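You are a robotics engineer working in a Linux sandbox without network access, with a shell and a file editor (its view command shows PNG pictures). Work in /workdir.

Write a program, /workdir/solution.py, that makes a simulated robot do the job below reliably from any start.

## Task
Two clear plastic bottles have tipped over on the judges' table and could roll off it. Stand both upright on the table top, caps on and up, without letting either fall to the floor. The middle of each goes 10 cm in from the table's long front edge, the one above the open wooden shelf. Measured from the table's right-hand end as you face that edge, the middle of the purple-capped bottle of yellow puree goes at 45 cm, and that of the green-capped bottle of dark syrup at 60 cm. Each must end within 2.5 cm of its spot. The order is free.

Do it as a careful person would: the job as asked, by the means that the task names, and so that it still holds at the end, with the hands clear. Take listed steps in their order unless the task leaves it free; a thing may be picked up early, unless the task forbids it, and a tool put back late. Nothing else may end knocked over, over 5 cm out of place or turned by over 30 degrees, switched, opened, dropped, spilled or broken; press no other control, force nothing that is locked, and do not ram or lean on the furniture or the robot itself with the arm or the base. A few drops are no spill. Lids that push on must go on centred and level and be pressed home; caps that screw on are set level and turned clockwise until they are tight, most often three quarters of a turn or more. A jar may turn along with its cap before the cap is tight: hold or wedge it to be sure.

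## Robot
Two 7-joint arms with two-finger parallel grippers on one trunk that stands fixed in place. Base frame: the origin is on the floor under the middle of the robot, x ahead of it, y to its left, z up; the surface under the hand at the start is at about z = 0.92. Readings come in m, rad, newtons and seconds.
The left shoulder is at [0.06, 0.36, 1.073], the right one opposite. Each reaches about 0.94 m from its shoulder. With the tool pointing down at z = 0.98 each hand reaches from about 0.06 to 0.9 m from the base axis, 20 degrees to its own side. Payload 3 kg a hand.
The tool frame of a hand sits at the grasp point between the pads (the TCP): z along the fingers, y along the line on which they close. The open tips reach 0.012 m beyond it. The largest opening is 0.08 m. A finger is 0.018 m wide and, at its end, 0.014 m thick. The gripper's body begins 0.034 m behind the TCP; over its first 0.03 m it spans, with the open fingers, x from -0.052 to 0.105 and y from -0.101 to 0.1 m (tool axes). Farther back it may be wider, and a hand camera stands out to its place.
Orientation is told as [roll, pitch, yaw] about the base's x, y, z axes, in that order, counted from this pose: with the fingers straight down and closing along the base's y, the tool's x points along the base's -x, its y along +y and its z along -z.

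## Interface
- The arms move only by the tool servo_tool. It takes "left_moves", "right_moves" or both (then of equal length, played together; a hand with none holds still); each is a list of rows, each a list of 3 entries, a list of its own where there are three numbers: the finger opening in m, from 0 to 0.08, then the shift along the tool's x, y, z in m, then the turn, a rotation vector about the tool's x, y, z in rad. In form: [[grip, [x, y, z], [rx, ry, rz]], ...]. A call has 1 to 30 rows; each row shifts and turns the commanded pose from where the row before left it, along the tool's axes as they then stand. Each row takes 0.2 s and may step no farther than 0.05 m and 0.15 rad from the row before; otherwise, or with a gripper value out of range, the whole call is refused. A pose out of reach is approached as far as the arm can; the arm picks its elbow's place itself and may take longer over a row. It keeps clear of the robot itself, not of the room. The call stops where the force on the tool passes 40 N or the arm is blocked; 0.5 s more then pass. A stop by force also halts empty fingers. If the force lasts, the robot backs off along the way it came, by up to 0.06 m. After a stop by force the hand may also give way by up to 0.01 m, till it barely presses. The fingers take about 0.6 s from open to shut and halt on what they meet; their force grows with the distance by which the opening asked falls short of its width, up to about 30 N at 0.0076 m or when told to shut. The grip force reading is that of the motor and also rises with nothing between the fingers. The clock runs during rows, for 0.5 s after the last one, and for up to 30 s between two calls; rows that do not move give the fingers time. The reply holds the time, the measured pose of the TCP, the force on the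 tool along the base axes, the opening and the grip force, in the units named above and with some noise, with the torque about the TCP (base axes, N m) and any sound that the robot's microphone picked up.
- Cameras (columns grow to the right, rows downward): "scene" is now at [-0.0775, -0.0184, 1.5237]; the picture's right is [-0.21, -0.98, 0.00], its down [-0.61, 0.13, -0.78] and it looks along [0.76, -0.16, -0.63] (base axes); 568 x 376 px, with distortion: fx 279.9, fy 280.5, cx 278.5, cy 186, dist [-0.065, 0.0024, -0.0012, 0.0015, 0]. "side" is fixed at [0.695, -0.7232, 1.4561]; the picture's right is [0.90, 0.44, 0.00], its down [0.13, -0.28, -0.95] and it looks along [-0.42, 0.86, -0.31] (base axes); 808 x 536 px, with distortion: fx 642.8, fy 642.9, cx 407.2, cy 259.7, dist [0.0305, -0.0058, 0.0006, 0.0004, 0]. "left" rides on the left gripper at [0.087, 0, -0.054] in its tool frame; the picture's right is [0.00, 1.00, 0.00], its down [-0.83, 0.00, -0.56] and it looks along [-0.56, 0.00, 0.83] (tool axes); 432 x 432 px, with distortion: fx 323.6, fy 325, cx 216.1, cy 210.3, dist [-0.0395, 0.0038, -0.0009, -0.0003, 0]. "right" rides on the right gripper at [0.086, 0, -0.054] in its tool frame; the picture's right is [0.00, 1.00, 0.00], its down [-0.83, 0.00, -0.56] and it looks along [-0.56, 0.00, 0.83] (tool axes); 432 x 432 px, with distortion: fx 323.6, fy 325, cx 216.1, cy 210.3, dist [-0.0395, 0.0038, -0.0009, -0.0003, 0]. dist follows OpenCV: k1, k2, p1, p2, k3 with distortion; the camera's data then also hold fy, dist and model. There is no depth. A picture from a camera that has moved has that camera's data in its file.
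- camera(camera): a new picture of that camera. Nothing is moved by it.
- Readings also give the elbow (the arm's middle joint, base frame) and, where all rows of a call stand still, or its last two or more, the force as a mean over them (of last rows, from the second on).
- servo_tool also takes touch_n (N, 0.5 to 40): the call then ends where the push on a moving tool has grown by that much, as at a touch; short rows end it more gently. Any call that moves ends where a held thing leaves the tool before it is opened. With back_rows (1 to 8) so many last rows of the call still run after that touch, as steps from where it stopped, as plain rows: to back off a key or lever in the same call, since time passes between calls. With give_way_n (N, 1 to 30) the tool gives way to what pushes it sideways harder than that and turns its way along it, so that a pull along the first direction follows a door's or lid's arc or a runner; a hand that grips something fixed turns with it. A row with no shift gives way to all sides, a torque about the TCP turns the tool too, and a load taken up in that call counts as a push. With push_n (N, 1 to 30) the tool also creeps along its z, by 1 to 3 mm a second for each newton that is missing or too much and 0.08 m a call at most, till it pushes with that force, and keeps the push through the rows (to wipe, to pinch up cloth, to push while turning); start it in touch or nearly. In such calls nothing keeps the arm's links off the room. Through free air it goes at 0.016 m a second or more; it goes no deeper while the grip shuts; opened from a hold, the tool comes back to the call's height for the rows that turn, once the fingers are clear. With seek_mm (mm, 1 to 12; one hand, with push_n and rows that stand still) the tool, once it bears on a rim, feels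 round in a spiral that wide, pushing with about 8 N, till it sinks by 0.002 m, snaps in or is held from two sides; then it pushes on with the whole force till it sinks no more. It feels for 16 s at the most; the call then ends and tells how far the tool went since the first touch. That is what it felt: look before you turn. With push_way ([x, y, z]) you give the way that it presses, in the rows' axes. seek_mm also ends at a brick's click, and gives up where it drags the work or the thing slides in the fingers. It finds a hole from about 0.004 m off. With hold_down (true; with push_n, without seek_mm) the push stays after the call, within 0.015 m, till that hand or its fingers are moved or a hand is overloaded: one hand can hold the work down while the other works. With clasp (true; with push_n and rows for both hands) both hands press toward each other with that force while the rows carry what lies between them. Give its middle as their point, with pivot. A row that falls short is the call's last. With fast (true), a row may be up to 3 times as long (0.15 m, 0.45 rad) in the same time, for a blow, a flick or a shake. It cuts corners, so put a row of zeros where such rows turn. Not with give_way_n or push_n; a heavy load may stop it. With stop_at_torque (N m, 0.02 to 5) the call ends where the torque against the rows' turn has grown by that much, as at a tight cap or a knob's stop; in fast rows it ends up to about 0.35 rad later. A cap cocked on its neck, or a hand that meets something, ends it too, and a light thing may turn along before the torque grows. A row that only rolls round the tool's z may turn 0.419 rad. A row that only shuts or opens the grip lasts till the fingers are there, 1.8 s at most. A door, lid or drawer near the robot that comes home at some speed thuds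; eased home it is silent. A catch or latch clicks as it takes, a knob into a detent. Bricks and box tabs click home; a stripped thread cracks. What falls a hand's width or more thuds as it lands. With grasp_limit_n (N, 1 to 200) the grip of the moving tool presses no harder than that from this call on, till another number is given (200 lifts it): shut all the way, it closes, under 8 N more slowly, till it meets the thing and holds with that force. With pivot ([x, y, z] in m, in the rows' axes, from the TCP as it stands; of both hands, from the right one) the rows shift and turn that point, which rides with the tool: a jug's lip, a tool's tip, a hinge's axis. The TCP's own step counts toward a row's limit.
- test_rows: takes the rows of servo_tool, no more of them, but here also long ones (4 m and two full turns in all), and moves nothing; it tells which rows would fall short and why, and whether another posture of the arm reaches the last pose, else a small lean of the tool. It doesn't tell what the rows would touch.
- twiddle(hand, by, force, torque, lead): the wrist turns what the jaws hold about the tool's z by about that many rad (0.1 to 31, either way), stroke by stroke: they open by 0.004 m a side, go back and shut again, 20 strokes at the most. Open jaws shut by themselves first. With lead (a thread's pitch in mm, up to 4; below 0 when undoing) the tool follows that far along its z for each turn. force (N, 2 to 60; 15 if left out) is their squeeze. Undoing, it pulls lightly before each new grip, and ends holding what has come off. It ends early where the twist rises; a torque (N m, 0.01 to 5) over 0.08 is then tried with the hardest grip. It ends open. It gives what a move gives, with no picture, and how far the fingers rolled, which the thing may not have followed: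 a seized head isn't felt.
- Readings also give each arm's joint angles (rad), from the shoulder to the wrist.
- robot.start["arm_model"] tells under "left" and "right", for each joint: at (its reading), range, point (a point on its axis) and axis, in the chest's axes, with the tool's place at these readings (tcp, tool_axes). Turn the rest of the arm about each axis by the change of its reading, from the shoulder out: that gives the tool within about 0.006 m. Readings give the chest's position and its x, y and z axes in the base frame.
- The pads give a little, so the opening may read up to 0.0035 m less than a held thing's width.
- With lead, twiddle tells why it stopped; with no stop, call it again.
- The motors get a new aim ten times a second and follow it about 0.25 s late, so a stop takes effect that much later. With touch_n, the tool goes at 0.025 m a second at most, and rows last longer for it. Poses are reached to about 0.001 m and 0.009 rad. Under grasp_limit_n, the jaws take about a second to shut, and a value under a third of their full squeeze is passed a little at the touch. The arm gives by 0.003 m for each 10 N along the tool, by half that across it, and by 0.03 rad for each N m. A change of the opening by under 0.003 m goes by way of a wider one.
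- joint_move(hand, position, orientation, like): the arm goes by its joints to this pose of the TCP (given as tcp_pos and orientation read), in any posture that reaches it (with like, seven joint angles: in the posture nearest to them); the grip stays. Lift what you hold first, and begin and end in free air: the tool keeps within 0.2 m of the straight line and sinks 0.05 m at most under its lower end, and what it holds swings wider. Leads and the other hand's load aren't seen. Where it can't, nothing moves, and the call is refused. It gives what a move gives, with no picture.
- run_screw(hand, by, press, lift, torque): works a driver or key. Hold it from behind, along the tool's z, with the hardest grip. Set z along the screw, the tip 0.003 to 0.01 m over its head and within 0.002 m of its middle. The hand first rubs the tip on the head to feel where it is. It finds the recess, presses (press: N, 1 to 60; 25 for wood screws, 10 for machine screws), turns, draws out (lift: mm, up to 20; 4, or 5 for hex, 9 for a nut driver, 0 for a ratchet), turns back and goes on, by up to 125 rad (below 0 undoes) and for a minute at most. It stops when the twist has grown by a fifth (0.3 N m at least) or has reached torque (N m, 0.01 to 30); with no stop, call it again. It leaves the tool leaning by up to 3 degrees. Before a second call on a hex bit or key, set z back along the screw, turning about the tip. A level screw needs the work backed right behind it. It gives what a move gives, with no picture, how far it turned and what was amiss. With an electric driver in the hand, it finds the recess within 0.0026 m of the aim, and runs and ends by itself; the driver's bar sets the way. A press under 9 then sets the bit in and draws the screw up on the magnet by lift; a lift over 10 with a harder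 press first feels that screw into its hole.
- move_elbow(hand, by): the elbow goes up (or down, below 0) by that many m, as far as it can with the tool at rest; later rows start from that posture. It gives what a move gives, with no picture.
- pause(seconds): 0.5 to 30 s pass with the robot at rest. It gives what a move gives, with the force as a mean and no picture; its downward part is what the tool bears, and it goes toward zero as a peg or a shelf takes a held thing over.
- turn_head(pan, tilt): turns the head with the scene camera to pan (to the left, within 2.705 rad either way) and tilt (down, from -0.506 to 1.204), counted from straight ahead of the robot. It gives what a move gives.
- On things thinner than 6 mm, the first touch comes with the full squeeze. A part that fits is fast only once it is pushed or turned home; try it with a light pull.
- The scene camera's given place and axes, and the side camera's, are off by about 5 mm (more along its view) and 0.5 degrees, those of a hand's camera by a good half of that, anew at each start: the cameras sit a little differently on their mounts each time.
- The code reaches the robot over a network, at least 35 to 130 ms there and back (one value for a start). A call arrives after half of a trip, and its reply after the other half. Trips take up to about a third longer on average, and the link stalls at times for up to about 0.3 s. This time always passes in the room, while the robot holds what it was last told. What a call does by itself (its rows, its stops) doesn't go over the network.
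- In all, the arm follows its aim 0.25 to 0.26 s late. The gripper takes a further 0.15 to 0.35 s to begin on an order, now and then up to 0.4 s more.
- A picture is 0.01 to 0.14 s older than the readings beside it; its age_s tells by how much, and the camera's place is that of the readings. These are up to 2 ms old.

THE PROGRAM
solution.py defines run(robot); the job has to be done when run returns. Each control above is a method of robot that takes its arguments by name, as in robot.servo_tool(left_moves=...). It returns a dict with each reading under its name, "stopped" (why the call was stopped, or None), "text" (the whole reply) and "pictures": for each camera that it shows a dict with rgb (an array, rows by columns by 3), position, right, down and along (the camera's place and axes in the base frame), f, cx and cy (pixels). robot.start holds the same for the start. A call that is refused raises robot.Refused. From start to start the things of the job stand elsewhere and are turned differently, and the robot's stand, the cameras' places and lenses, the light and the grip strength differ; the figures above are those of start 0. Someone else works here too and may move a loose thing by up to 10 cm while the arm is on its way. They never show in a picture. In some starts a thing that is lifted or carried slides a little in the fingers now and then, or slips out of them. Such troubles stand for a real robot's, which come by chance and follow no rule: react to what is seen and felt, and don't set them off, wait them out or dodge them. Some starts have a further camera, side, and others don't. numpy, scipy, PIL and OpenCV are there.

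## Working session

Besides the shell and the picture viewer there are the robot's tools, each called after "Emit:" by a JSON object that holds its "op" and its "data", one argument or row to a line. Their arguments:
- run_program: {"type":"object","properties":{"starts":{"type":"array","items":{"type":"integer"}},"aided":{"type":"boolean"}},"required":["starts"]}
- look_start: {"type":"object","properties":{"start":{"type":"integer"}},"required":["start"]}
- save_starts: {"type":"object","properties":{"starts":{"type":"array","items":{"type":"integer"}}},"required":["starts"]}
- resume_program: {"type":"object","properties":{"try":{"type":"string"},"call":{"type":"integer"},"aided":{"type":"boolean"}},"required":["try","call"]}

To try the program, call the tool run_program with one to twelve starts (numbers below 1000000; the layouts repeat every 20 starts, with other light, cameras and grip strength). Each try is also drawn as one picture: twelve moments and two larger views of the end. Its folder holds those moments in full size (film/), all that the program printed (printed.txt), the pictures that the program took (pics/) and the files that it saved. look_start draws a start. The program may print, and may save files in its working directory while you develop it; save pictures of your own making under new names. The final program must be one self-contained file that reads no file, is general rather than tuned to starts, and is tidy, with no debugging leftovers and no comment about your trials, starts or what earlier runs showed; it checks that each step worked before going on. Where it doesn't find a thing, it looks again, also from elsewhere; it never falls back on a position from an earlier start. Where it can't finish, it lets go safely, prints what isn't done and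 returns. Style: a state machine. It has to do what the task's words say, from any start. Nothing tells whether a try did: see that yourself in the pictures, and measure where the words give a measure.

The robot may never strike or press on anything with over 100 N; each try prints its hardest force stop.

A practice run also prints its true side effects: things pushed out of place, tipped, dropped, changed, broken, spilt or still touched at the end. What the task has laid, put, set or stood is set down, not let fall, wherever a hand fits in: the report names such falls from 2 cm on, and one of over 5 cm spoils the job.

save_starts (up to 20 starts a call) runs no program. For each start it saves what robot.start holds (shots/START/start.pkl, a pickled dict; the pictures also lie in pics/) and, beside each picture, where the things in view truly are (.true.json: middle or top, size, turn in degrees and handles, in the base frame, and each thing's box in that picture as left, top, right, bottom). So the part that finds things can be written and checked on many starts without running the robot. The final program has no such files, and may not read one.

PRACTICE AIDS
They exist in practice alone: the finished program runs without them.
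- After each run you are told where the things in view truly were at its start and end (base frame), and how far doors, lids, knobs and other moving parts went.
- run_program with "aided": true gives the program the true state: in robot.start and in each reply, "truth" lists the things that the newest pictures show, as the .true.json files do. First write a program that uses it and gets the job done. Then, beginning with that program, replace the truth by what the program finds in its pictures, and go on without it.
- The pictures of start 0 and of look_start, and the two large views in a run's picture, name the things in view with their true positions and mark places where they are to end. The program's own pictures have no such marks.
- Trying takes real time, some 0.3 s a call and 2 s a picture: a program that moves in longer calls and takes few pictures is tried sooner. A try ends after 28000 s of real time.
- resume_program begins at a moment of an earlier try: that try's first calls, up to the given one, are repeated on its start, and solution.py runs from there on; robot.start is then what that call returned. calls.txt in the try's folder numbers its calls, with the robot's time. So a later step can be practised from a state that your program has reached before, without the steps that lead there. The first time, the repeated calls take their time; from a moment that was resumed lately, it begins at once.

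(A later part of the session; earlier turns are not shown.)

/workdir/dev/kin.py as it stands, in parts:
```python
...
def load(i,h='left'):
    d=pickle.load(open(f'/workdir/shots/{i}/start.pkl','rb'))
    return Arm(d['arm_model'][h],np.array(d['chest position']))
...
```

```bash
cd /workdir; cat > dev/base.py <<'E'
import pickle, time
import numpy as np
from scipy.spatial.transform import Rotation as Rot
np.set_printoptions(precision=3,suppress=True,linewidth=200)
R0=np.diag([-1.,1,-1])
def tool(head,lift=0.0):
    """head: heading of tool x (cap) when pointing down; lift: turn-up angle"""
    c=np.array([np.cos(head),np.sin(head),0]); u=np.array([0,0,1.])
    x=c*np.cos(lift)+u*np.sin(lift); z=c*np.sin(lift)-u*np.cos(lift)
    return np.c_[x,np.cross(z,x),z]
class B:
    def __init__(s,robot):
        s.r=robot; s.last=robot.start; s.n=0; s.grip={'left':0.08,'right':0.08}
    def pose(s,h):
        return np.array(s.last[h+'_tcp_pos']),Rot.from_euler('xyz',s.last[h+'_orientation']).as_matrix()@R0
    def rows(s,h,way,step=0.04,turn=0.12):
        p,R=s.pose(h); out=[]
        for p1,R1 in way:
            p1=np.array(p1,float)
            w=Rot.from_matrix(R.T@R1).as_rotvec(); d=p1-p
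            n=max(1,int(np.ceil(max(np.linalg.norm(d)/step,np.linalg.norm(w)/turn))))
            for k in range(n):
                out.append([s.grip[h],(R.T@d/n).tolist(),(w/n).tolist()]); R=R@Rot.from_rotvec(w/n).as_matrix()
            p=p1
        return out
    def show(s,h,tag=''):
        l=s.last
        print(tag,'t',l['time'],'p',l[h+'_tcp_pos'],'o',l[h+'_orientation'],'F',l[h+'_force'],'T',l[h+'_torque'],'open',l[h+'_opening'],l[h+'_gripper_force'],'q',l[h+'_joint angles'],'stop',l['stopped'],list(l.get('pictures',{})))
    def go(s,h,way,tag='',step=0.04,turn=0.12,**k):
        rows=s.rows(h,way,step,turn)
        for i in range(0,len(rows),30):
            s.last=s.r.servo_tool(**{h+'_moves':rows[i:i+30]},**k); s.show(h,tag)
            if s.last['stopped']: break
        return s.last
    def fingers(s,h,g,n=1,**k):
        s.grip[h]=g
        s.last=s.r.servo_tool(**{h+'_moves':[[g,[0,0,0],[0,0,0]]]*n},**k); s.show(h,'grip')
    def snap(s,cam,tag):
        r=s.r.camera(camera=cam); s.n+=1
        pickle.dump(r,open(f'snap_{s.n:02d}_{tag}_{cam}.pkl','wb'))
        return r
E
cat > dev/e1.py <<'E'
def run(robot):
    b=B(robot)
    T={t['name']:t for t in robot.start['truth']}
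    print(T.keys())
    e=T['table front edge']['top']; xe=e[0]-0.125; yr=e[1]-0.98
    b.go('right',[([xe+0.02,yr+0.1,1.25],tool(np.pi))],'corner'); print(b.last['text']); b.snap('right','corner')
    b.go('right',[([xe+0.1,yr+0.15,1.35],tool(np.pi))],'park')
    for name,gy in (('puree bottle',0.45),('syrup bottle',0.6)):
        c=np.array(T[name]['centre']); head=np.radians(T[name]['yaw']+270)
        R=tool(head); u=R[:,0]
        g=c-0.01*u
        b.go('left',[(c+0.04*u+[0,0,0.3],R)],'above'); b.snap('left','high')
        b.go('left',[(c+0.04*u+[0,0,0.15],R)],'above'); b.snap('left','mid')
        b.go('left',[(g+[0,0,0.07],R)],'above'); b.snap('left','low')
        b.go('left',[(g+[0,0,0.0],R)],'down',touch_n=6); b.snap('left','around')
        b.last=robot.pause(seconds=1); b.show('left','tare')
        b.fingers('left',0.0); b.snap('left','shut')
        b.go('left',[(g+[0,0,0.015],R),(g+0.04*u+[0,0,0.02],R)],'lift',step=0.015)
        b.last=robot.pause(seconds=1); b.show('left','weigh'); print(b.last['text'])
        goal=np.array([xe+0.1,yr+gy,0.92+0.074])
        p0=b.pose('left')[0]
        for k in range(1,7):
            f=k/6; lift=f*np.pi/2; hd=head+(1.5*np.pi-head)*min(1,f*1.3)
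            p=p0+(goal-p0)*f*0.8; p[2]=0.92+0.02+0.074*np.sin(lift)+0.029*np.cos(lift)
            b.go('left',[(p,tool(hd,lift))],f'turn{k}',turn=0.08)
            if k%2==0: b.snap('left',f'turn{k}'); b.snap('scene',f'turn{k}')
        R=tool(1.5*np.pi,np.pi/2)
        b.go('left',[(goal+[0,0,0.02],R)],'over')
        b.go('left',[(goal-[0,0,0.01],R)],'set',step=0.003,touch_n=3); print(b.last['text'])
        b.last=robot.pause(seconds=1); b.show('left','weigh')
        b.fingers('left',0.08); b.snap('left','open')
        p=b.pose('left')[0]
        b.go('left',[(p+[0,0.02,0.005],R),(p+[0,0.05,0.04],R),(p+[0,0.08,0.15],R)],'back',step=0.02); b.snap('left','back'); b.snap('scene','back')
        b.go('left',[(p+[0,0.15,0.25],tool(1.25*np.pi,0.5)),(p+[0,0.2,0.3],tool(np.pi))],'home')
    print(robot.test_rows(left_moves=[[0.08,[0,0,-0.1],[0,0,0]]]))
E
cat dev/base.py dev/e1.py > solution.py
```

```text
(no output)
```

Emit:
{"op": "run_program", "data": {
  "starts": [0],
  "aided": true
}}

```text
start 0: the program ran to its end; ended at 81 s after 72 calls; force stops 0; side effects: none; picture: runs/002_start0/film.png
truly, at the start (base frame, m): puree bottle middle [0.467, 0.004, 0.949], turned -90.0 degrees; table front edge top [0.435, 0.33, 0.92], turned -90.0 degrees; syrup bottle middle [0.491, 0.146, 0.949], turned -85.0 degrees; wide-knob glass cloche middle [0.691, 0.284, 1.126], turned -90.0 degrees; diffuser cover middle [0.667, 0.259, 1.055], turned -90.0 degrees; diffuser cover middle [0.665, 0.089, 1.055], turned -90.0 degrees; aroma glass middle [0.664, 0.341, 1.044], turned -90.0 degrees; mist diffuser middle [0.667, 0.259, 1.034], turned -90.0 degrees; lid middle [0.412, 0.139, 0.949], turned -85.0 degrees
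truly, at the end (base frame, m): puree bottle middle [0.4, -0.196, 1.004], turned -75.0 degrees; table front edge top [0.435, 0.33, 0.92], turned -90.0 degrees; syrup bottle middle [0.409, -0.051, 1.004], turned -14.0 degrees; lid middle [0.409, -0.051, 1.083], turned -14.0 degrees; diffuser cover middle [0.665, 0.089, 1.055], turned -90.0 degrees; wide-knob glass cloche middle [0.691, 0.284, 1.126], turned -90.0 degrees; diffuser cover middle [0.667, 0.259, 1.055], turned -90.0 degrees; second mist switch middle [0.587, 0.08, 0.97], turned to 50.0 degrees (shut 0.0, open 50.0); mist diffuser middle [0.665, 0.089, 1.034], turned -90.0 degrees; mist diffuser middle [0.667, 0.259, 1.034], turned -90.0 degrees; lid middle [0.4, -0.196, 1.083], turned -75.0 degrees; aroma glass middle [0.664, 0.341, 1.044], turned -90.0 degrees; black vapour stand middle [0.696, 0.18, 0.963], turned -90.0 degrees; aroma glass middle [0.749, 0.26, 1.044], turned -90.0 degrees; aroma glass middle [0.713, 0.343, 1.044], turned -90.0 degrees
truly, parts that move: second mist switch turns from 0 (shut) to 50 (open) degrees: 50 at the start, 50 to 50 on the way, 50 at the end; first mist switch turns from 0 (shut) to 50 (open) degrees: 50 at the start, 50 to 50 on the way, 50 at the end
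1.564, 2.435] F [0.1, 0.1, -0.9] T [0.0, -0.02, -0.01] open 0.0797 0.0 q [0.059, -0.365, 0.321, 2.644, 1.89, 1.375, 0.841] stop None []
home t 80.5 p [0.4065, 0.153, 1.2944] o [-0.007, 0.003, 0.002] F [0.9, 0.0, -0.1] T [-0.02, -0.01, 0.02] open 0.0797 0.1 q [0.019, -0.49, 0.368, 1.948, 0.178, 1.656, 0.365] stop None []
{'stopped': None, 'text': 'every row is in reach', 'every row is in reach': '', 'truth': [{'name': 'puree bottle', 'centre': [0.4, -0.196, 1.004], 'size': [0.058, 0.058, 0.168], 'yaw': -75.0, 'tilt': 0, 'foot_top_z': [0.92, 1.088]}, {'name': 'table front edge', 'top': [0.435, 0.33, 0.92], 'size': [1.8, 0.23], 'yaw': -90.0}, {'name': 'syrup bottle', 'centre': [0.409, -0.051, 1.004], 'size': [0.058, 0.058, 0.168], 'yaw': -14.0, 'tilt': 0, 'foot_top_z': [0.92, 1.088]}, {'name': 'lid', 'centre': [0.409, -0.051, 1.083], 'size': [0.036, 0.036, 0.016], 'yaw': -14.0, 'tilt': 0, 'foot_top_z': [1.075, 1.091]}, {'name': 'diffuser cover', 'centre': [0.665, 0.089, 1.055], 'size': [0.084, 0.082, 0.104], 'yaw': -90.0, 'tilt': 0, 'foot_top_z': [1.003, 1.107]}, {'name': 'wide-knob glass cloche', 'centre': [0.691, 0.284, 1.126], 'size': [0.193, 0.193, 0.261], 'yaw': -90.0, 'tilt': 0, 'foot_top_z': [0.995, 1.256], 'handles': [[0.691, 0.284, 1.24]]}, {'name': 'diffuser cover', 'centre': [0.667, 0.259, 1.055], 'size': [0.084, 0.082, 0.104], 'yaw': -90.0, 'tilt': 0, 'foot_top_z': [1.003, 1.107]}, {'name': 'second mist switch', 'centre': [0.587, 0.08, 0.97], 'handles': [[0.584, 0.08, 0.971]], 'moves': 'turns', 'axis': [0.0, 1.0, 0.0], 'pivot': [0.608, 0.08, 0.96], 'now': 50.0, 'shut_open': [0.0, 50.0]}, {'name': 'mist diffuser', 'centre': [0.665, 0.089, 1.034], 'size': [0.084, 0.084, 0.078], 'yaw': -90.0, 'tilt': 0, 'foot_top_z': [0.995, 1.073]}, {'name': 'lid', 'centre': [0.4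, -0.196, 1.083], 'size': [0.036, 0.036, 0.016], 'yaw': -75.0, 'tilt': 0, 'foot_top_z': [1.075, 1.091]}, {'name': 'aroma glass', 'centre': [0.664, 0.341, 1.044], 'size': [0.039, 0.039, 0.098], 'yaw': -90.0, 'tilt': 0, 'foot_top_z': [0.995, 1.093]}, {'name': 'black vapour stand', 'centre': [0.696, 0.18, 0.963], 'size': [0.43, 0.22, 0.087], 'yaw': -90.0, 'tilt': 0, 'foot_top_z': [0.92, 1.007]}, {'name': 'aroma glass', 'centre': [0.749, 0.26, 1.044], 'size': [0.039, 0.039, 0.098], 'yaw': -90.0, 'tilt': 0, 'foot_top_z': [0.995, 1.093]}, {'name': 'aroma glass', 'centre': [0.713, 0.343, 1.044], 'size': [0.039, 0.039, 0.098], 'yaw': -90.0, 'tilt': 0, 'foot_top_z': [0.995, 1.093]}], 'pictures': {}}
```

```bash
cd /workdir; ls runs/002_start0 runs/002_start0/pics | head -80 | tr '\n' ' '; cut -c1-260 runs/002_start0/printed.txt | head -150
```

```text
runs/002_start0: calls.txt film film.png pics printed.txt snap_01_corner_right.pkl snap_02_high_left.pkl snap_03_mid_left.pkl snap_04_low_left.pkl snap_05_around_left.pkl snap_06_shut_left.pkl snap_07_turn2_left.pkl snap_08_turn2_scene.pkl snap_09_turn4_left.pkl snap_10_turn4_scene.pkl snap_11_turn6_left.pkl snap_12_turn6_scene.pkl snap_13_open_left.pkl snap_14_back_left.pkl snap_15_back_scene.pkl snap_16_high_left.pkl snap_17_mid_left.pkl snap_18_low_left.pkl snap_19_around_left.pkl snap_20_shut_left.pkl snap_21_turn2_left.pkl snap_22_turn2_scene.pkl snap_23_turn4_left.pkl snap_24_turn4_scene.pkl snap_25_turn6_left.pkl snap_26_turn6_scene.pkl snap_27_open_left.pkl snap_28_back_left.pkl snap_29_back_scene.pkl solution.py  runs/002_start0/pics: 000_left.json 000_left.png 000_right.json 000_right.png 000_scene.json 000_scene.png 000_side.json 000_side.png 002_right.json 002_right.png 006_left.json 006_left.png 008_left.json 008_left.png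 010_left.json 010_left.png 013_left.json 013_left.png 016_left.json 016_left.png 022_left.json 022_left.png 023_scene.json 023_scene.png 026_left.json 026_left.png 027_scene.json 027_scene.png 030_left.json 030_left.png 031_scene.json 031_scene.png 037_left.json 037_left.png 039_left.json 039_left.png 040_scene.json 040_scene.png 044_left.json 044_left.png 046_left.json 046_left.png dict_keys(['puree bottle', 'table front edge', 'syrup bottle', 'wide-knob glass cloche', 'diffuser cover', 'aroma glass', 'mist diffuser', 'lid'])
corner t 2.4 p [0.3295, -0.5517, 1.2459] o [0.004, 0.0, 0.0] F [-0.4, 0.3, 0.6] T [-0.07, 0.0, 0.03] open 0.0798 0.1 q [-0.047, -0.77, -0.367, 2.253, -0.25, 1.623, -0.33] stop None []
time: 2.4
left_tcp_pos: [0.4423, 0.1997, 1.3931]
left_orientation: [0.0, 0.0, 0.0]
left_force: [-0.7, -0.4, -0.9]
left_torque: [-0.01, -0.05, 0.02]
left_opening: 0.08
left_gripper_force: 0.0
left_joint angles: [0.168, -0.295, 0.171, 1.534, 0.052, 1.897, 0.347]
left_elbow: [0.046, 0.3504, 1.4002]
right_tcp_pos: [0.3295, -0.5517, 1.2459]
right_orientation: [0.004, 0.0, 0.0]
right_force: [-0.4, 0.3, 0.6]
right_torque: [-0.07, 0.0, 0.03]
right_opening: 0.0798
right_gripper_force: 0.1
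right_joint angles: [-0.047, -0.77, -0.367, 2.253, -0.25, 1.623, -0.33]
right_elbow: [-0.1065, -0.3819, 1.3542]
right joints allow a turn about the tool's z of: [4.014, -4.363]
chest position: [0.0002, 0.0002, 1.0732]
chest axes: [[1.0, -0.0001, -0.0001], [0.0001, 1.0, -0.0002], [0.0001, 0.0002, 1.0]]
head pan, tilt: [-0.209, 0.679]
park t 3.8 p [0.413, -0.499, 1.357] o [-0.002, 0.0, 0.0] F [1.1, -0.4, -0.3] T [0.0, 0.0, 0.01] open 0.0798 0.1 q [0.033, -0.471, -0.269, 1.778, -0.126, 1.819, -0.239] stop None []
above t 6.5 p [0.4272, 0.0054, 1.2494] o [0.0, 0.0, 0.0] F [-0.5, -0.1, 0.6] T [0.0, 0.0, -0.02] open 0.08 0.0 q [0.286, -0.168, 0.435, 1.784, 0.072, 1.511, 0.71] stop None []
above t 8.6 p [0.4253, 0.0031, 1.0987] o [0.0, 0.0, 0.0] F [-0.6, 1.4, 0.0] T [0.0, -0.01, -0.02] open 0.08 0.1 q [0.298, -0.145, 0.456, 2.147, 0.07, 1.126, 0.719] stop None []
above t 9.8 p [0.4775, 0.0023, 1.0184] o [0.0, 0.002, 0.0] F [-0.5, -0.6, 0.1] T [-0.01, -0.05, 0.03] open 0.08 0.1 q [0.274, 0.072, 0.44, 2.131, -0.037, 0.949, 0.733] stop None []
down t 13.2 p [0.4788, 0.0068, 0.9485] o [0.0, 0.0, 0.0] F [0.3, 0.0, -0.1] T [-0.04, 0.03, 0.01] open 0.08 0.0 q [0.283, 0.175, 0.422, 2.204, -0.101, 0.778, 0.771] stop None []
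tare t 14.8 p [0.4787, 0.007, 0.9485] o [0.0, 0.0, 0.0] F [-0.6, 1.2, 0.0] T [0.0, -0.01, 0.0] open 0.08 0.0 q [0.283, 0.175, 0.422, 2.204, -0.101, 0.778, 0.771] stop None []
grip t 16.5 p [0.4788, 0.0068, 0.9486] o [0.0, 0.0, 0.0] F [0.4, -0.3, -0.1] T [-0.01, 0.03, -0.01] open 0.0564 30.2 q [0.283, 0.175, 0.422, 2.204, -0.101, 0.78, 0.771] stop None []
lift t 18.1 p [0.4392, 0.003, 0.9705] o [0.0, 0.0, 0.0] F [0.5, 0.1, -2.8] T [0.0, -0.02, -0.02] open 0.0564 30.0 q [0.302, 0.058, 0.456, 2.285, -0.035, 0.805, 0.782] stop None []
weigh t 19.6 p [0.4391, 0.0028, 0.9705] o [0.0, 0.0, 0.0] F [-0.4, 0.4, -1.7] T [-0.01, -0.02, -0.01] open 0.0564 30.1 q [0.302, 0.058, 0.456, 2.285, -0.037, 0.805, 0.782] stop None []
time: 19.6
left_tcp_pos: [0.4391, 0.0028, 0.9705]
left_orientation: [0.0, 0.0, 0.0]
left_force: [-0.4, 0.4, -1.7]
left_mean force: [-0.08, -0.15, -2.58]
left_torque: [-0.01, -0.02, -0.01]
left_opening: 0.0564
left_gripper_force: 30.1
left_joint angles: [0.302, 0.058, 0.456, 2.285, -0.037, 0.805, 0.782]
left_elbow: [0.1378, 0.2994, 1.3824]
right_tcp_pos: [0.4129, -0.4992, 1.3567]
right_orientation: [0.0, 0.0, 0.0]
right_force: [0.4, -0.2, -0.8]
right_mean force: [-0.16, -0.27, -0.06]
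right_torque: [-0.01, 0.04, 0.0]
right_opening: 0.0798
right_gripper_force: 0.1
right_joint angles: [0.031, -0.473, -0.271, 1.78, -0.126, 1.817, -0.241]
right_elbow: [-0.0138, -0.3837, 1.3927]
chest position: [0.0002, -0.0, 1.0732]
chest axes: [[1.0, 0.0, 0.0], [0.0, 1.0, 0.0], [0.0, 0.0, 1.0]]
head pan, tilt: [-0.209, 0.679]
turn1 t 21.4 p [0.4335, -0.0246, 0.987] o [0.002, 0.262, 0.338] F [0.0, 0.7, -2.5] T [-0.01, -0.04, 0.03] open 0.0564 30.2 q [0.293, 0.145, 0.452, 2.115, 0.194, 1.03, 0.974] stop None []
turn2 t 23.1 p [0.4311, -0.0509, 1.0024] o [-0.005, 0.52, 0.677] F [0.7, -0.2, -2.5] T [-0.04, 0.03, 0.0] open 0.0564 29.9 q [0.257, 0.171, 0.454, 2.079, 0.504, 1.065, 1.103] stop None []
turn3 t 25.0 p [0.4279, -0.0793, 1.0112] o [0.007, 0.785, 1.026] F [-1.0, -0.9, -2.8] T [-0.07, -0.02, -0.01] open 0.0564 30.3 q [0.225, 0.154, 0.48, 2.15, 0.911, 0.96, 1.133] stop None []
turn4 t 26.8 p [0.4232, -0.1057, 1.0201] o [-0.004, 1.049, 1.356] F [-0.1, 0.4, -2.6] T [-0.05, -0.02, -0.03] open 0.0564 30.0 q [0.227, 0.108, 0.534, 2.26, 1.48, 0.796, 0.958] stop None []
turn5 t 28.4 p [0.42, -0.131, 1.0183] o [0.028, 1.311, 1.599] F [0.0, 1.1, -1.9] T [-0.02, 0.0, -0.02] open 0.0564 30.2 q [0.237, 0.154, 0.567, 2.293, 2.021, 0.81, 0.618] stop None []
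turn6 t 29.7 p [0.4166, -0.1587, 1.0138] o [-1.08, 1.564, 0.494] F [-0.8, 0.5, -2.4] T [0.0, 0.01, 0.02] open 0.0564 30.2 q [0.229, 0.29, 0.567, 2.271, 2.194, 1.044, 0.384] stop None []
over t 30.8 p [0.408, -0.2011, 1.016] o [2.318, 1.567, -2.395] F [0.2, -0.5, -2.8] T [0.03, -0.04, -0.01] open 0.0564 29.6 q [0.29, 0.361, 0.592, 2.173, 2.243, 0.97, 0.36] stop None []
set t 33.4 p [0.4111, -0.2015, 0.9926] o [-3.126, 1.567, -1.555] F [-0.1, -0.1, -0.1] T [-0.04, -0.09, 0.02] open 0.0564 29.4 q [0.297, 0.422, 0.576, 2.157, 2.236, 0.986, 0.314] stop stopped in row 10 (left hand): the force on the tool changed by as much as wa
time: 33.4
left_tcp_pos: [0.4111, -0.2015, 0.9926]
left_orientation: [-3.126, 1.567, -1.555]
left_force: [-0.1, -0.1, -0.1]
left_torque: [-0.04, -0.09, 0.02]
left_opening: 0.0564
left_gripper_force: 29.4
left_joint angles: [0.297, 0.422, 0.576, 2.157, 2.236, 0.986, 0.314]
left_elbow: [0.2293, 0.2615, 1.3325]
right_tcp_pos: [0.4129, -0.4993, 1.3567]
right_orientation: [0.0, 0.0, 0.0]
right_force: [0.8, 0.0, 0.0]
right_torque: [0.01, 0.05, -0.01]
right_opening: 0.0798
right_gripper_force: 0.1
right_joint angles: [0.031, -0.473, -0.271, 1.78, -0.126, 1.817, -0.241]
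right_elbow: [-0.0138, -0.3837, 1.3927]
left joints allow a turn about the tool's z of: [4.014, -3.316]
chest position: [0.0002, -0.0, 1.0732]
chest axes: [[1.0, 0.0, 0.0], [0.0, 1.0, 0.0], [0.0, 0.0, 1.0]]
head pan, tilt: [-0.209, 0.679]
stopped in row 10 (left hand): the force on the tool changed by as much as was asked; the commanded pose now lies on the row's line, as far along as the tool got
weigh t 34.9 p [0.4111, -0.2015, 0.9926] o [-3.053, 1.567, -1.48] F [1.1, -0.1, 0.2] T [0.0, -0.08, 0.03] open 0.0564 30.2 q [0.297, 0.422, 0.576, 2.157, 2.236, 0.986, 0.314] stop None []
grip t 36.1 p [0.4109, -0.2015, 0.9925] o [-3.02, 1.568, -1.449] F [-0.4, -0.4, 1.2] T [-0.04, 0.03, -0.04] open 0.0799 0.1 q [0.297, 0.422, 0.576, 2.159, 2.236, 0.988, 0.314] stop None []
back t 38.9 p [0.4112, -0.12, 1.1434] o [2.706, 1.569, -2.005] F [0.9, -0.7, -0.3] T [-0.03, 0.03, -0.02] open 0.0799 0.2 q [0.173, -0.106, 0.562, 2.367, 2.135, 1.068, 0.738] stop None []
home t 43.3 p [0.4108, -0.0017, 1.2912] o [0.005, -0.002, -0.002] F [0.3, 0.3, 0.1] T [-0.01, -0.02, 0.01] open 0.0799 0.1 q [0.136, -0.175, 0.59, 1.663, 0.093, 1.627, 0.723] stop None []
above t 44.7 p [0.4523, 0.1406, 1.2502] o [-0.005, 0.007, 0.089] F [-0.1, -0.3, 0.8] T [0.02, 0.01, -0.01] open 0.0799 0.1 q [0.052, -0.365, 0.367, 1.965, 0.136, 1.522, 0.478] stop None []
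above t 46.1 p [0.4539, 0.148, 1.0992] o [0.005, -0.002, 0.089] F [-0.5, -0.4, -0.9] T [0.0, -0.01, 0.0] open 0.0799 0.1 q [0.031, -0.356, 0.426, 2.34, 0.154, 1.133, 0.456] stop None []
above t 47.3 p [0.4958, 0.1448, 1.0173] o [-0.004, -0.002, 0.089] F [-0.2, 0.3, 0.2] T [0.03, -0.04, 0.03] open 0.0799 0.1 q [-0.002, -0.131, 0.454, 2.354, 0.075, 0.904, 0.49] stop None []
down t 50.6 p [0.5006, 0.1474, 0.9492] o [0.002, -0.005, 0.082] F [-0.8, 0.6, 0.4] T [0.02, 0.02, -0.03] open 0.0799 0.0 q [-0.005, 0.007, 0.456, 2.412, -0.01, 0.723, 0.541] stop None []
tare t 52.2 p [0.5006, 0.1475, 0.9492] o [0.002, -0.005, 0.084] F [0.2, -0.1, -0.5] T [-0.01, 0.01, 0.01] open 0.0799 0.0 q [-0.005, 0.005, 0.456, 2.412, -0.01, 0.721, 0.541] stop None []
grip t 53.9 p [0.5005, 0.1475, 0.9493] o [0.002, -0.005, 0.084] F [0.0, 0.0, 0.3] T [-0.02, 0.07, -0.03] open 0.056 30.2 q [-0.005, 0.005, 0.456, 2.412, -0.01, 0.723, 0.543] stop None []
lift t 55.3 p [0.4634, 0.1416, 0.9678] o [0.005, 0.003, 0.084] F [0.4, -0.3, -3.9] T [0.0, -0.01, 0.02] open 0.056 30.2 q [0.028, -0.124, 0.471, 2.491, 0.079, 0.77, 0.524] stop None []
weigh t 56.8 p [0.4632, 0.1414, 0.9681] o [0.005, 0.003, 0.084] F [0.8, 0.0, -3.5] T [0.01, 0.05, 0.04] open 0.056 30.0 q [0.028, -0.126, 0.471, 2.489, 0.079, 0.771, 0.524] stop None []
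time: 56.8
left_tcp_pos: [0.4632, 0.1414, 0.9681]
left_orientation: [0.005, 0.003, 0.084]
left_force: [0.8, 0.0, -3.5]
left_mean force: [-0.13, -0.06, -3.1]
left_torque: [0.01, 0.05, 0.04]
left_opening: 0.056
left_gripper_force: 30.0
left_joint angles: [0.028, -0.126, 0.471, 2.489, 0.079, 0.771, 0.524]
left_elbow: [0.0906, 0.3192, 1.3959]
right_tcp_pos: [0.4129, -0.4993, 1.3567]
right_orientation: [0.0, 0.0, 0.0]
right_force: [0.5, 0.2, 0.3]
right_mean force: [-0.14, 0.1, 0.26]
right_torque: [-0.02, 0.01, 0.03]
right_opening: 0.0798
right_gripper_force: 0.2
right_joint angles: [0.031, -0.473, -0.269, 1.78, -0.126, 1.817, -0.241]
right_elbow: [-0.0138, -0.3837, 1.3927]
chest position: [0.0002, -0.0, 1.0732]
chest axes: [[1.0, 0.0, 0.0], [0.0, 1.0, 0.0], [0.0, 0.0, 1.0]]
head pan, tilt: [-0.209, 0.679]
turn1 t 58.5 p [0.456, 0.1157, 0.9881] o [-0.002, 0.264, 0.417] F [0.1, 0.0, -3.0] T [0.01, 0.07, 0.01] open 0.056 30.2 q [0.026, -0.054, 0.456, 2.33, 0.267, 1.042, 0.74] stop None []
turn2 t 60.5 p [0.4506, 0.0902, 1.0033] o [-0.004, 0.525, 0.719] F [-0.1, -0.4, -2.3] T [-0.06, 0.06, -0.02] open 0.056 29.0 q [0.01, -0.014, 0.428, 2.271, 0.531, 1.166, 0.876] stop None []
turn3 t 62.4 p [0.4404, 0.0657, 1.0129] o [0.0, 0.783, 1.053] F [0.4, -0.6, -2.9] T [-0.03, 0.04, 0.0] open 0.056 30.0 q [0.003, -0.052, 0.405, 2.354, 0.902, 1.15, 0.937] stop None []
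turn4 t 64.1 p [0.436, 0.0385, 1.0192] o [0.002, 1.046, 1.377] F [-0.3, 0.3, -3.3] T [-0.04, 0.01, 0.03] open 0.056 29.5 q [0.031, -0.103, 0.401, 2.484, 1.374, 1.072, 0.873] stop None []
turn5 t 65.8 p [0.4276, 0.0129, 1.019] o [0.002, 1.311, 1.574] F [-1.0, -0.1, -2.3] T [0.0, 0.0, -0.04] open 0.056 29.6 q [0.07, -0.093, 0.408, 2.576, 1.819, 1.105, 0.665] stop None []
turn6 t 67.1 p [0.4211, -0.0121, 1.013] o [1.243, 1.567, 2.815] F [0.3, 0.0, -3.0] T [0.0, -0.02, 0.01] open 0.056 29.8 q [0.073, 0.058, 0.403, 2.569, 1.984, 1.321, 0.466] stop None []
over t 68.2 p [0.4101, -0.0474, 1.0141] o [-1.588, 1.567, -0.022] F [-0.4, 0.2, -2.6] T [0.01, 0.02, 0.03] open 0.056 29.9 q [0.124, 0.082, 0.449, 2.534, 2.058, 1.267, 0.443] stop None []
set t 70.5 p [0.4091, -0.0499, 0.9945] o [-1.656, 1.567, -0.084] F [0.2, -0.4, -1.0] T [-0.04, 0.04, 0.0] open 0.056 30.4 q [0.129, 0.14, 0.447, 2.527, 2.07, 1.267, 0.389] stop stopped in row 9 (left hand): the force on the tool changed by as much as was asked
time: 70.5
left_tcp_pos: [0.4091, -0.0499, 0.9945]
left_orientation: [-1.656, 1.567, -0.084]
left_force: [0.2, -0.4, -1.0]
left_torque: [-0.04, 0.04, 0.0]
left_opening: 0.056
left_gripper_force: 30.4
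left_joint angles: [0.129, 0.14, 0.447, 2.527, 2.07, 1.267, 0.389]
left_elbow: [0.1703, 0.3084, 1.3759]
right_tcp_pos: [0.413, -0.4993, 1.3565]
right_orientation: [0.0, 0.0, 0.0]
right_force: [-0.2, 0.5, 0.5]
right_torque: [0.0, -0.01, 0.0]
right_opening: 0.0798
right_gripper_force: 0.0
right_joint angles: [0.031, -0.473, -0.269, 1.78, -0.126, 1.817, -0.241]
right_elbow: [-0.0138, -0.3837, 1.3927]
left joints allow a turn about the tool's z of: [4.014, -1.571]
chest position: [0.0002, -0.0, 1.0732]
chest axes: [[1.0, 0.0, 0.0], [0.0, 1.0, 0.0], [0.0, 0.0, 1.0]]
head pan, tilt: [-0.209, 0.679]
stopped in row 9 (left hand): the force on the tool changed by as much as was asked; the commanded pose now lies on the row's line, as far along as the tool got
weigh t 72.1 p [0.4091, -0.0498, 0.9945] o [-1.724, 1.567, -0.15] F [-0.3, -0.3, -0.3] T [-0.04, 0.05, 0.04] open 0.056 30.1 q [0.129, 0.14, 0.447, 2.527, 2.07, 1.267, 0.389] stop None []
grip t 73.2 p [0.4091, -0.0498, 0.9945] o [-1.716, 1.568, -0.143] F [0.1, -0.1, -0.6] T [0.03, -0.01, 0.02] open 0.0797 0.0 q [0.129, 0.14, 0.447, 2.527, 2.07, 1.267, 0.389] stop None []
```

View /workdir/runs/002_start0/film.png

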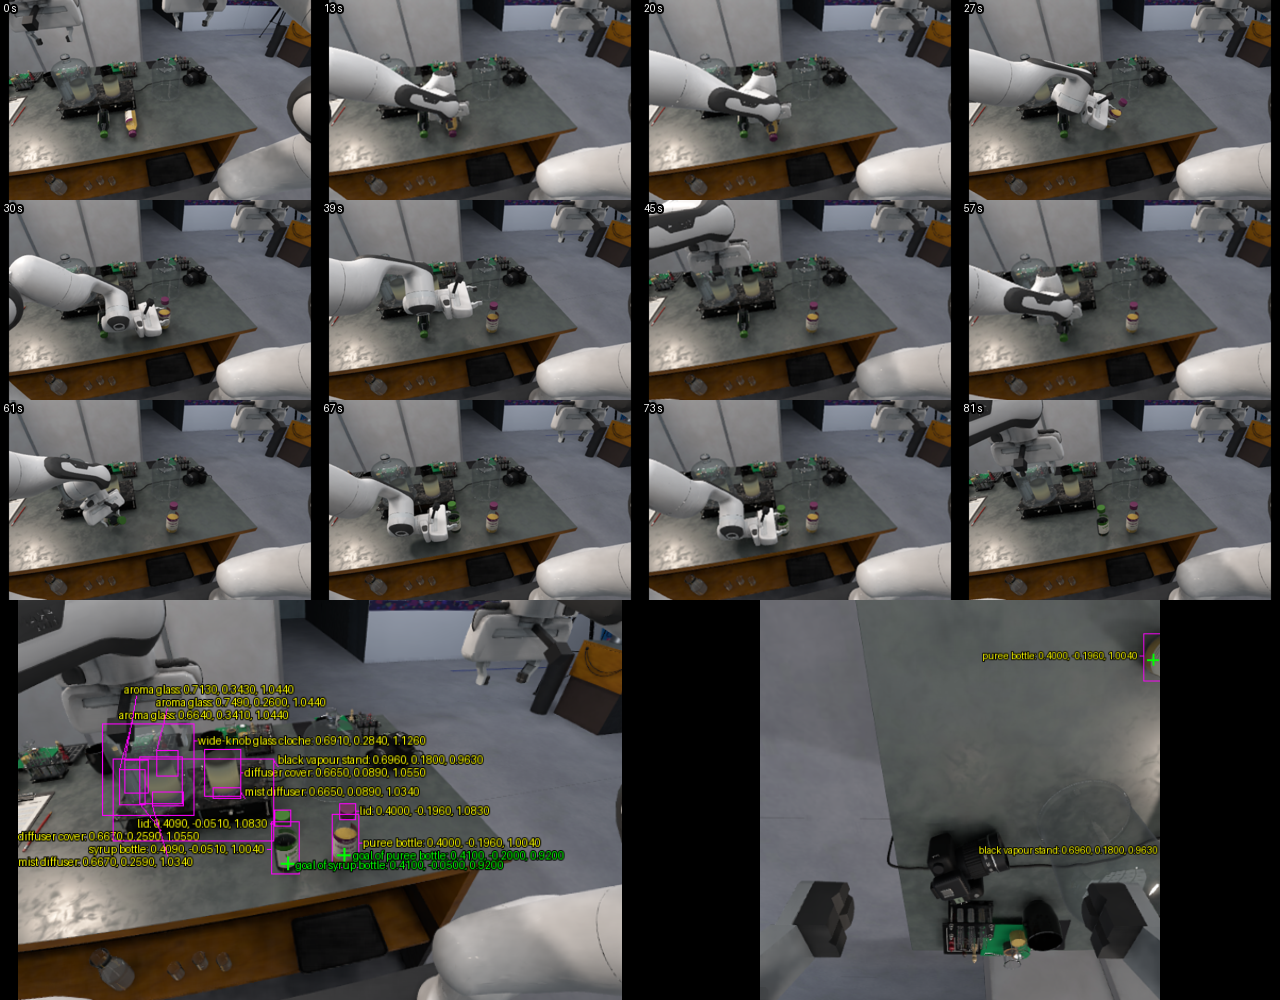

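```bash
cd /workdir; cat > dev/sm.py <<'E'
import pickle,sys,cv2,glob,numpy as np,os
def mont(ims,cols,out):
    h=max(i.shape[0] for i in ims); w=max(i.shape[1] for i in ims)
    ims=[np.pad(i,((0,h-i.shape[0]),(0,w-i.shape[1]),(0,0))) for i in ims]
    while len(ims)%cols: ims.append(ims[0]*0)
    cv2.imwrite(out,np.vstack([np.hstack(ims[k:k+cols]) for k in range(0,len(ims),cols)]))
if __name__=='__main__':
    ims=[]
    for f in sys.argv[2:]:
        if f.endswith('.png'): im=cv2.imread(f)
        else: im=list(pickle.load(open(f,'rb'))['pictures'].values())[0]['rgb'][:,:,::-1].copy()
        cv2.putText(im,os.path.basename(f)[:-4],(5,im.shape[0]-8),0,0.5,(0,255,255),1); ims.append(im)
    mont(ims,int(sys.argv[1]),'/workdir/dev/m.png')
E
R=runs/002_start0; python3 dev/sm.py 4 $R/snap_01* $R/snap_0[2-7]* $R/snap_11* $R/snap_13* $R/snap_14* $R/snap_1[6-9]* $R/snap_20* $R/snap_25*
python3 - <<'E'
import pickle,glob
for f in sorted(glob.glob('/workdir/runs/002_start0/snap*')):
    r=pickle.load(open(f,'rb'))
    print(f[-22:],[(t['name'][:5],t['centre'],t['tilt'],t['yaw']) for t in r['truth'] if 'bottle' in t['name']])
E
head -5 $R/calls.txt | cut -c1-200
```

```text
ap_01_corner_right.pkl [('puree', [0.467, 0.004, 0.949], 90, -90.0), ('syrup', [0.491, 0.146, 0.949], 90, -85.0)]
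/snap_02_high_left.pkl [('puree', [0.467, 0.004, 0.949], 90, -90.0), ('syrup', [0.491, 0.146, 0.949], 90, -85.0)]
0/snap_03_mid_left.pkl [('puree', [0.467, 0.004, 0.949], 90, -90.0), ('syrup', [0.491, 0.146, 0.949], 90, -85.0)]
0/snap_04_low_left.pkl [('puree', [0.467, 0.004, 0.949], 90, -90.0), ('syrup', [0.491, 0.146, 0.949], 90, -85.0)]
nap_05_around_left.pkl [('puree', [0.467, 0.004, 0.949], 90, -90.0), ('syrup', [0.491, 0.146, 0.949], 90, -85.0)]
/snap_06_shut_left.pkl [('puree', [0.467, 0.007, 0.948], 90, -88.0), ('syrup', [0.491, 0.146, 0.949], 90, -85.0)]
snap_07_turn2_left.pkl [('puree', [0.423, -0.057, 1.008], 61, -106.0), ('syrup', [0.491, 0.146, 0.949], 90, -85.0)]
nap_08_turn2_scene.pkl [('puree', [0.423, -0.057, 1.008], 60, -106.0), ('syrup', [0.491, 0.146, 0.949], 90, -85.0)]
snap_09_turn4_left.pkl [('puree', [0.422, -0.112, 1.03], 30, -80.0), ('syrup', [0.491, 0.146, 0.949], 90, -85.0)]
nap_10_turn4_scene.pkl [('puree', [0.422, -0.112, 1.03], 30, -80.0), ('syrup', [0.491, 0.146, 0.949], 90, -85.0)]
snap_11_turn6_left.pkl [('puree', [0.417, -0.159, 1.025], 1, -71.0), ('syrup', [0.491, 0.146, 0.949], 90, -85.0)]
nap_12_turn6_scene.pkl [('puree', [0.417, -0.159, 1.025], 1, -71.0), ('syrup', [0.491, 0.146, 0.949], 90, -85.0)]
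/snap_13_open_left.pkl [('puree', [0.4, -0.2, 1.004], 0, -67.0), ('syrup', [0.491, 0.146, 0.949], 90, -85.0)]
/snap_14_back_left.pkl [('puree', [0.4, -0.196, 1.004], 0, -75.0), ('syrup', [0.491, 0.146, 0.949], 90, -85.0)]
snap_15_back_scene.pkl [('puree', [0.4, -0.196, 1.004], 0, -75.0), ('syrup', [0.491, 0.146, 0.949], 90, -85.0)]
/snap_16_high_left.pkl [('puree', [0.4, -0.196, 1.004], 0, -75.0), ('syrup', [0.491, 0.146, 0.949], 90, -85.0)]
0/snap_17_mid_left.pkl [('puree', [0.4, -0.196, 1.004], 0, -75.0), ('syrup', [0.491, 0.146, 0.949], 90, -85.0)]
0/snap_18_low_left.pkl [('puree', [0.4, -0.196, 1.004], 0, -75.0), ('syrup', [0.491, 0.146, 0.949], 90, -85.0)]
nap_19_around_left.pkl [('puree', [0.4, -0.196, 1.004], 0, -75.0), ('syrup', [0.491, 0.146, 0.949], 90, -85.0)]
/snap_20_shut_left.pkl [('puree', [0.4, -0.196, 1.004], 0, -75.0), ('syrup', [0.491, 0.147, 0.948], 90, -85.0)]
snap_21_turn2_left.pkl [('puree', [0.4, -0.196, 1.004], 0, -75.0), ('syrup', [0.444, 0.084, 1.007], 60, -56.0)]
nap_22_turn2_scene.pkl [('puree', [0.4, -0.196, 1.004], 0, -75.0), ('syrup', [0.444, 0.084, 1.007], 60, -56.0)]
snap_23_turn4_left.pkl [('puree', [0.4, -0.196, 1.004], 0, -75.0), ('syrup', [0.435, 0.033, 1.027], 30, -24.0)]
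nap_24_turn4_scene.pkl [('puree', [0.4, -0.196, 1.004], 0, -75.0), ('syrup', [0.435, 0.033, 1.027], 30, -24.0)]
snap_25_turn6_left.pkl [('puree', [0.4, -0.196, 1.004], 0, -75.0), ('syrup', [0.421, -0.013, 1.023], 0, -14.0)]
nap_26_turn6_scene.pkl [('puree', [0.4, -0.196, 1.004], 0, -75.0), ('syrup', [0.421, -0.013, 1.023], 0, -14.0)]
/snap_27_open_left.pkl [('puree', [0.4, -0.196, 1.004], 0, -75.0), ('syrup', [0.409, -0.051, 1.004], 0, -14.0)]
/snap_28_back_left.pkl [('puree', [0.4, -0.196, 1.004], 0, -75.0), ('syrup', [0.409, -0.051, 1.004], 0, -14.0)]
snap_29_back_scene.pkl [('puree', [0.4, -0.196, 1.004], 0, -75.0), ('syrup', [0.409, -0.051, 1.004], 0, -14.0)]
1 2.4 s servo_tool
2 2.4 s camera
3 3.8 s servo_tool
4 6.5 s servo_tool
5 6.5 s camera
```

View /workdir/dev/m.png

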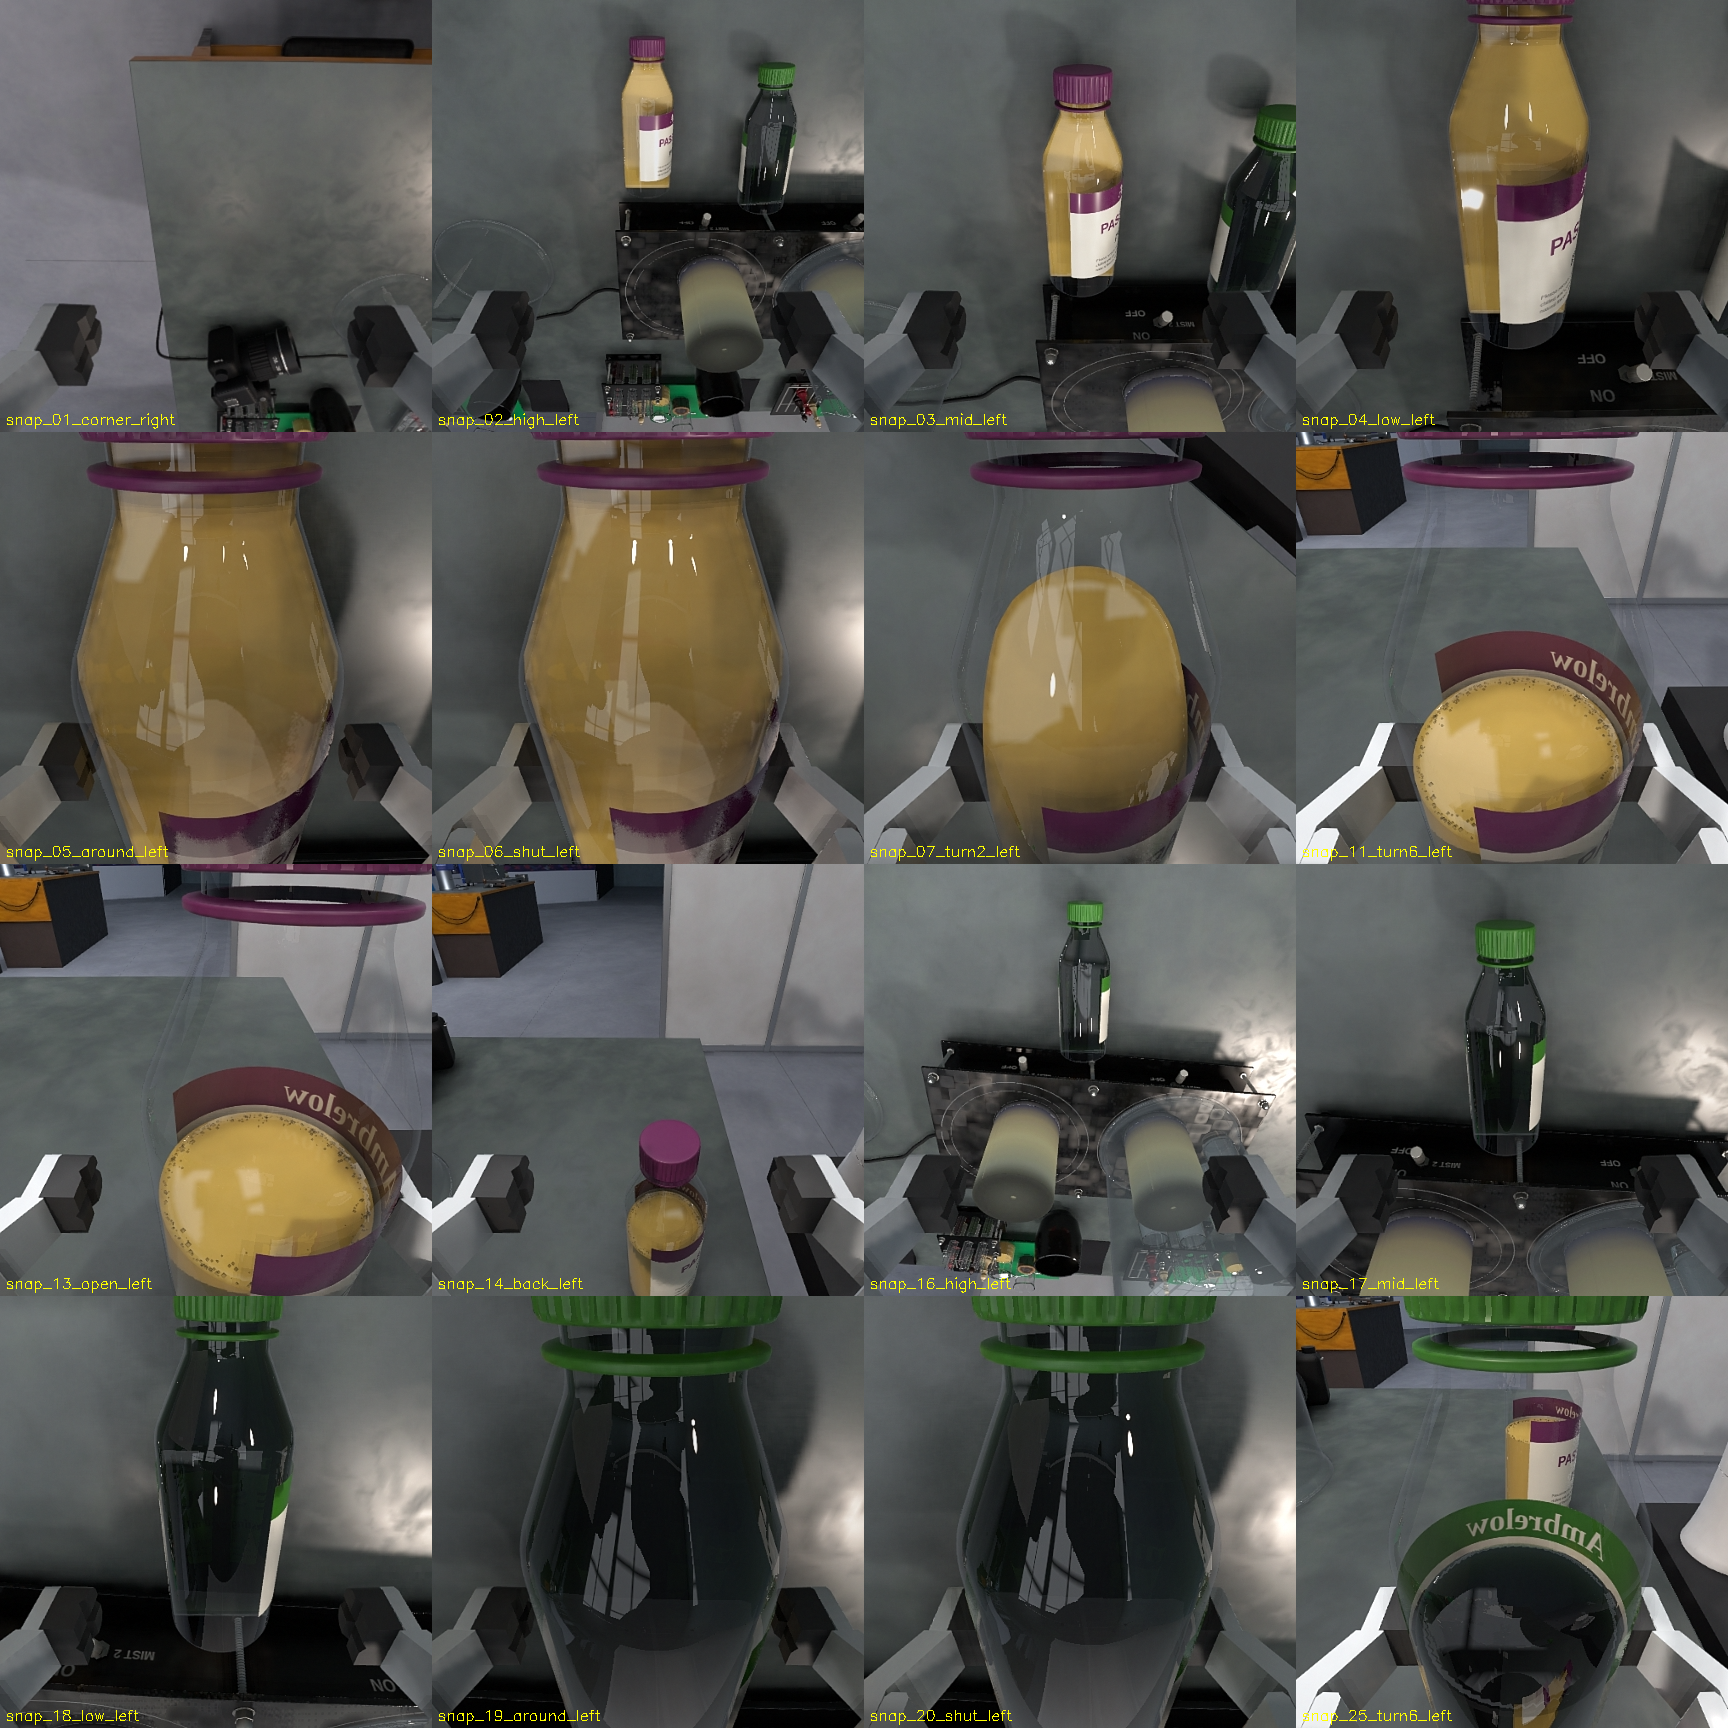

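```bash
cd /workdir; sed -n 30,40p runs/002_start0/calls.txt; cat > dev/e2.py <<'E'
def tr(r): return [(t['name'][:5],t['centre'],t['tilt'],t['yaw']) for t in r['truth'] if 'puree' in t['name']]
def run(robot):
    b=B(robot); print(tr(robot.start))
    for g in (0.054,0.058,0.062,0.066,0.072,0.08):
        b.grip['left']=g
        r=robot.servo_tool(left_moves=[[g,[0,0,0],[0,0,0]]]*3)
        print(g,r['left_opening'],r['left_gripper_force'],r.get('left_mean force'),r['left_torque'],tr(r))
    r=robot.pause(seconds=2); print(r['left_mean force'],tr(r))
    b.snap('left','o')
E
cat dev/base.py dev/e2.py > solution.py
```

```text
30 33.4 s servo_tool
31 34.9 s pause
32 36.1 s servo_tool
33 36.1 s camera
34 38.9 s servo_tool
35 38.9 s camera
36 39.0 s camera
37 43.3 s servo_tool
38 44.7 s servo_tool
39 44.7 s camera
40 46.1 s servo_tool
```

Emit:
{"op": "resume_program", "data": {
  "try": "runs/002_start0",
  "call": 35,
  "aided": true
}}

```text
start 0: the program ran to its end; ended at 51 s after 8 calls; force stops 0; side effects: none; picture: runs/003_start0/film.png
truly, at the start (base frame, m): puree bottle middle [0.467, 0.004, 0.949], turned -90.0 degrees; table front edge top [0.435, 0.33, 0.92], turned -90.0 degrees; syrup bottle middle [0.491, 0.146, 0.949], turned -85.0 degrees; wide-knob glass cloche middle [0.691, 0.284, 1.126], turned -90.0 degrees; diffuser cover middle [0.667, 0.259, 1.055], turned -90.0 degrees; diffuser cover middle [0.665, 0.089, 1.055], turned -90.0 degrees; aroma glass middle [0.664, 0.341, 1.044], turned -90.0 degrees; mist diffuser middle [0.667, 0.259, 1.034], turned -90.0 degrees; lid middle [0.412, 0.139, 0.949], turned -85.0 degrees
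truly, at the end (base frame, m): puree bottle middle [0.411, -0.201, 1.004], turned -71.0 degrees; table front edge top [0.435, 0.33, 0.92], turned -90.0 degrees; syrup bottle middle [0.491, 0.146, 0.949], turned -85.0 degrees; lid middle [0.411, -0.201, 1.083], turned -71.0 degrees; second mist switch middle [0.587, 0.08, 0.97], turned to 50.0 degrees (shut 0.0, open 50.0); lid middle [0.412, 0.139, 0.949], turned -85.0 degrees; diffuser cover middle [0.665, 0.089, 1.055], turned -90.0 degrees; round-knob glass cloche middle [0.718, -0.246, 1.05], turned -90.0 degrees; mist diffuser middle [0.665, 0.089, 1.034], turned -90.0 degrees
truly, parts that move: second mist switch turns from 0 (shut) to 50 (open) degrees: 50 at the start, 50 to 50 on the way, 50 at the end; first mist switch turns from 0 (shut) to 50 (open) degrees: 50 at the start, 50 to 50 on the way, 50 at the end
[('puree', [0.411, -0.201, 1.004], 0, -71.0)]
0.054 0.0541 0.1 [0.1, 0.32, -0.08] [-0.01, -0.01, 0.01] [('puree', [0.411, -0.201, 1.004], 0, -71.0)]
0.058 0.0581 0.0 [-0.13, -0.12, -0.1] [0.01, 0.03, 0.01] [('puree', [0.411, -0.201, 1.004], 0, -71.0)]
0.062 0.062 0.1 [0.13, 0.12, 0.04] [0.01, 0.03, 0.0] [('puree', [0.411, -0.201, 1.004], 0, -71.0)]
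0.066 0.0661 0.1 [-0.11, 0.06, -0.01] [-0.03, -0.01, 0.01] [('puree', [0.411, -0.201, 1.004], 0, -71.0)]
0.072 0.0719 0.1 [-0.01, -0.04, -0.23] [0.02, 0.01, 0.01] [('puree', [0.411, -0.201, 1.004], 0, -71.0)]
0.08 0.08 0.0 [0.0, 0.04, -0.09] [0.01, 0.0, -0.01] [('puree', [0.411, -0.201, 1.004], 0, -71.0)]
[0.01, -0.03, -0.05] [('puree', [0.411, -0.201, 1.004], 0, -71.0)]
```

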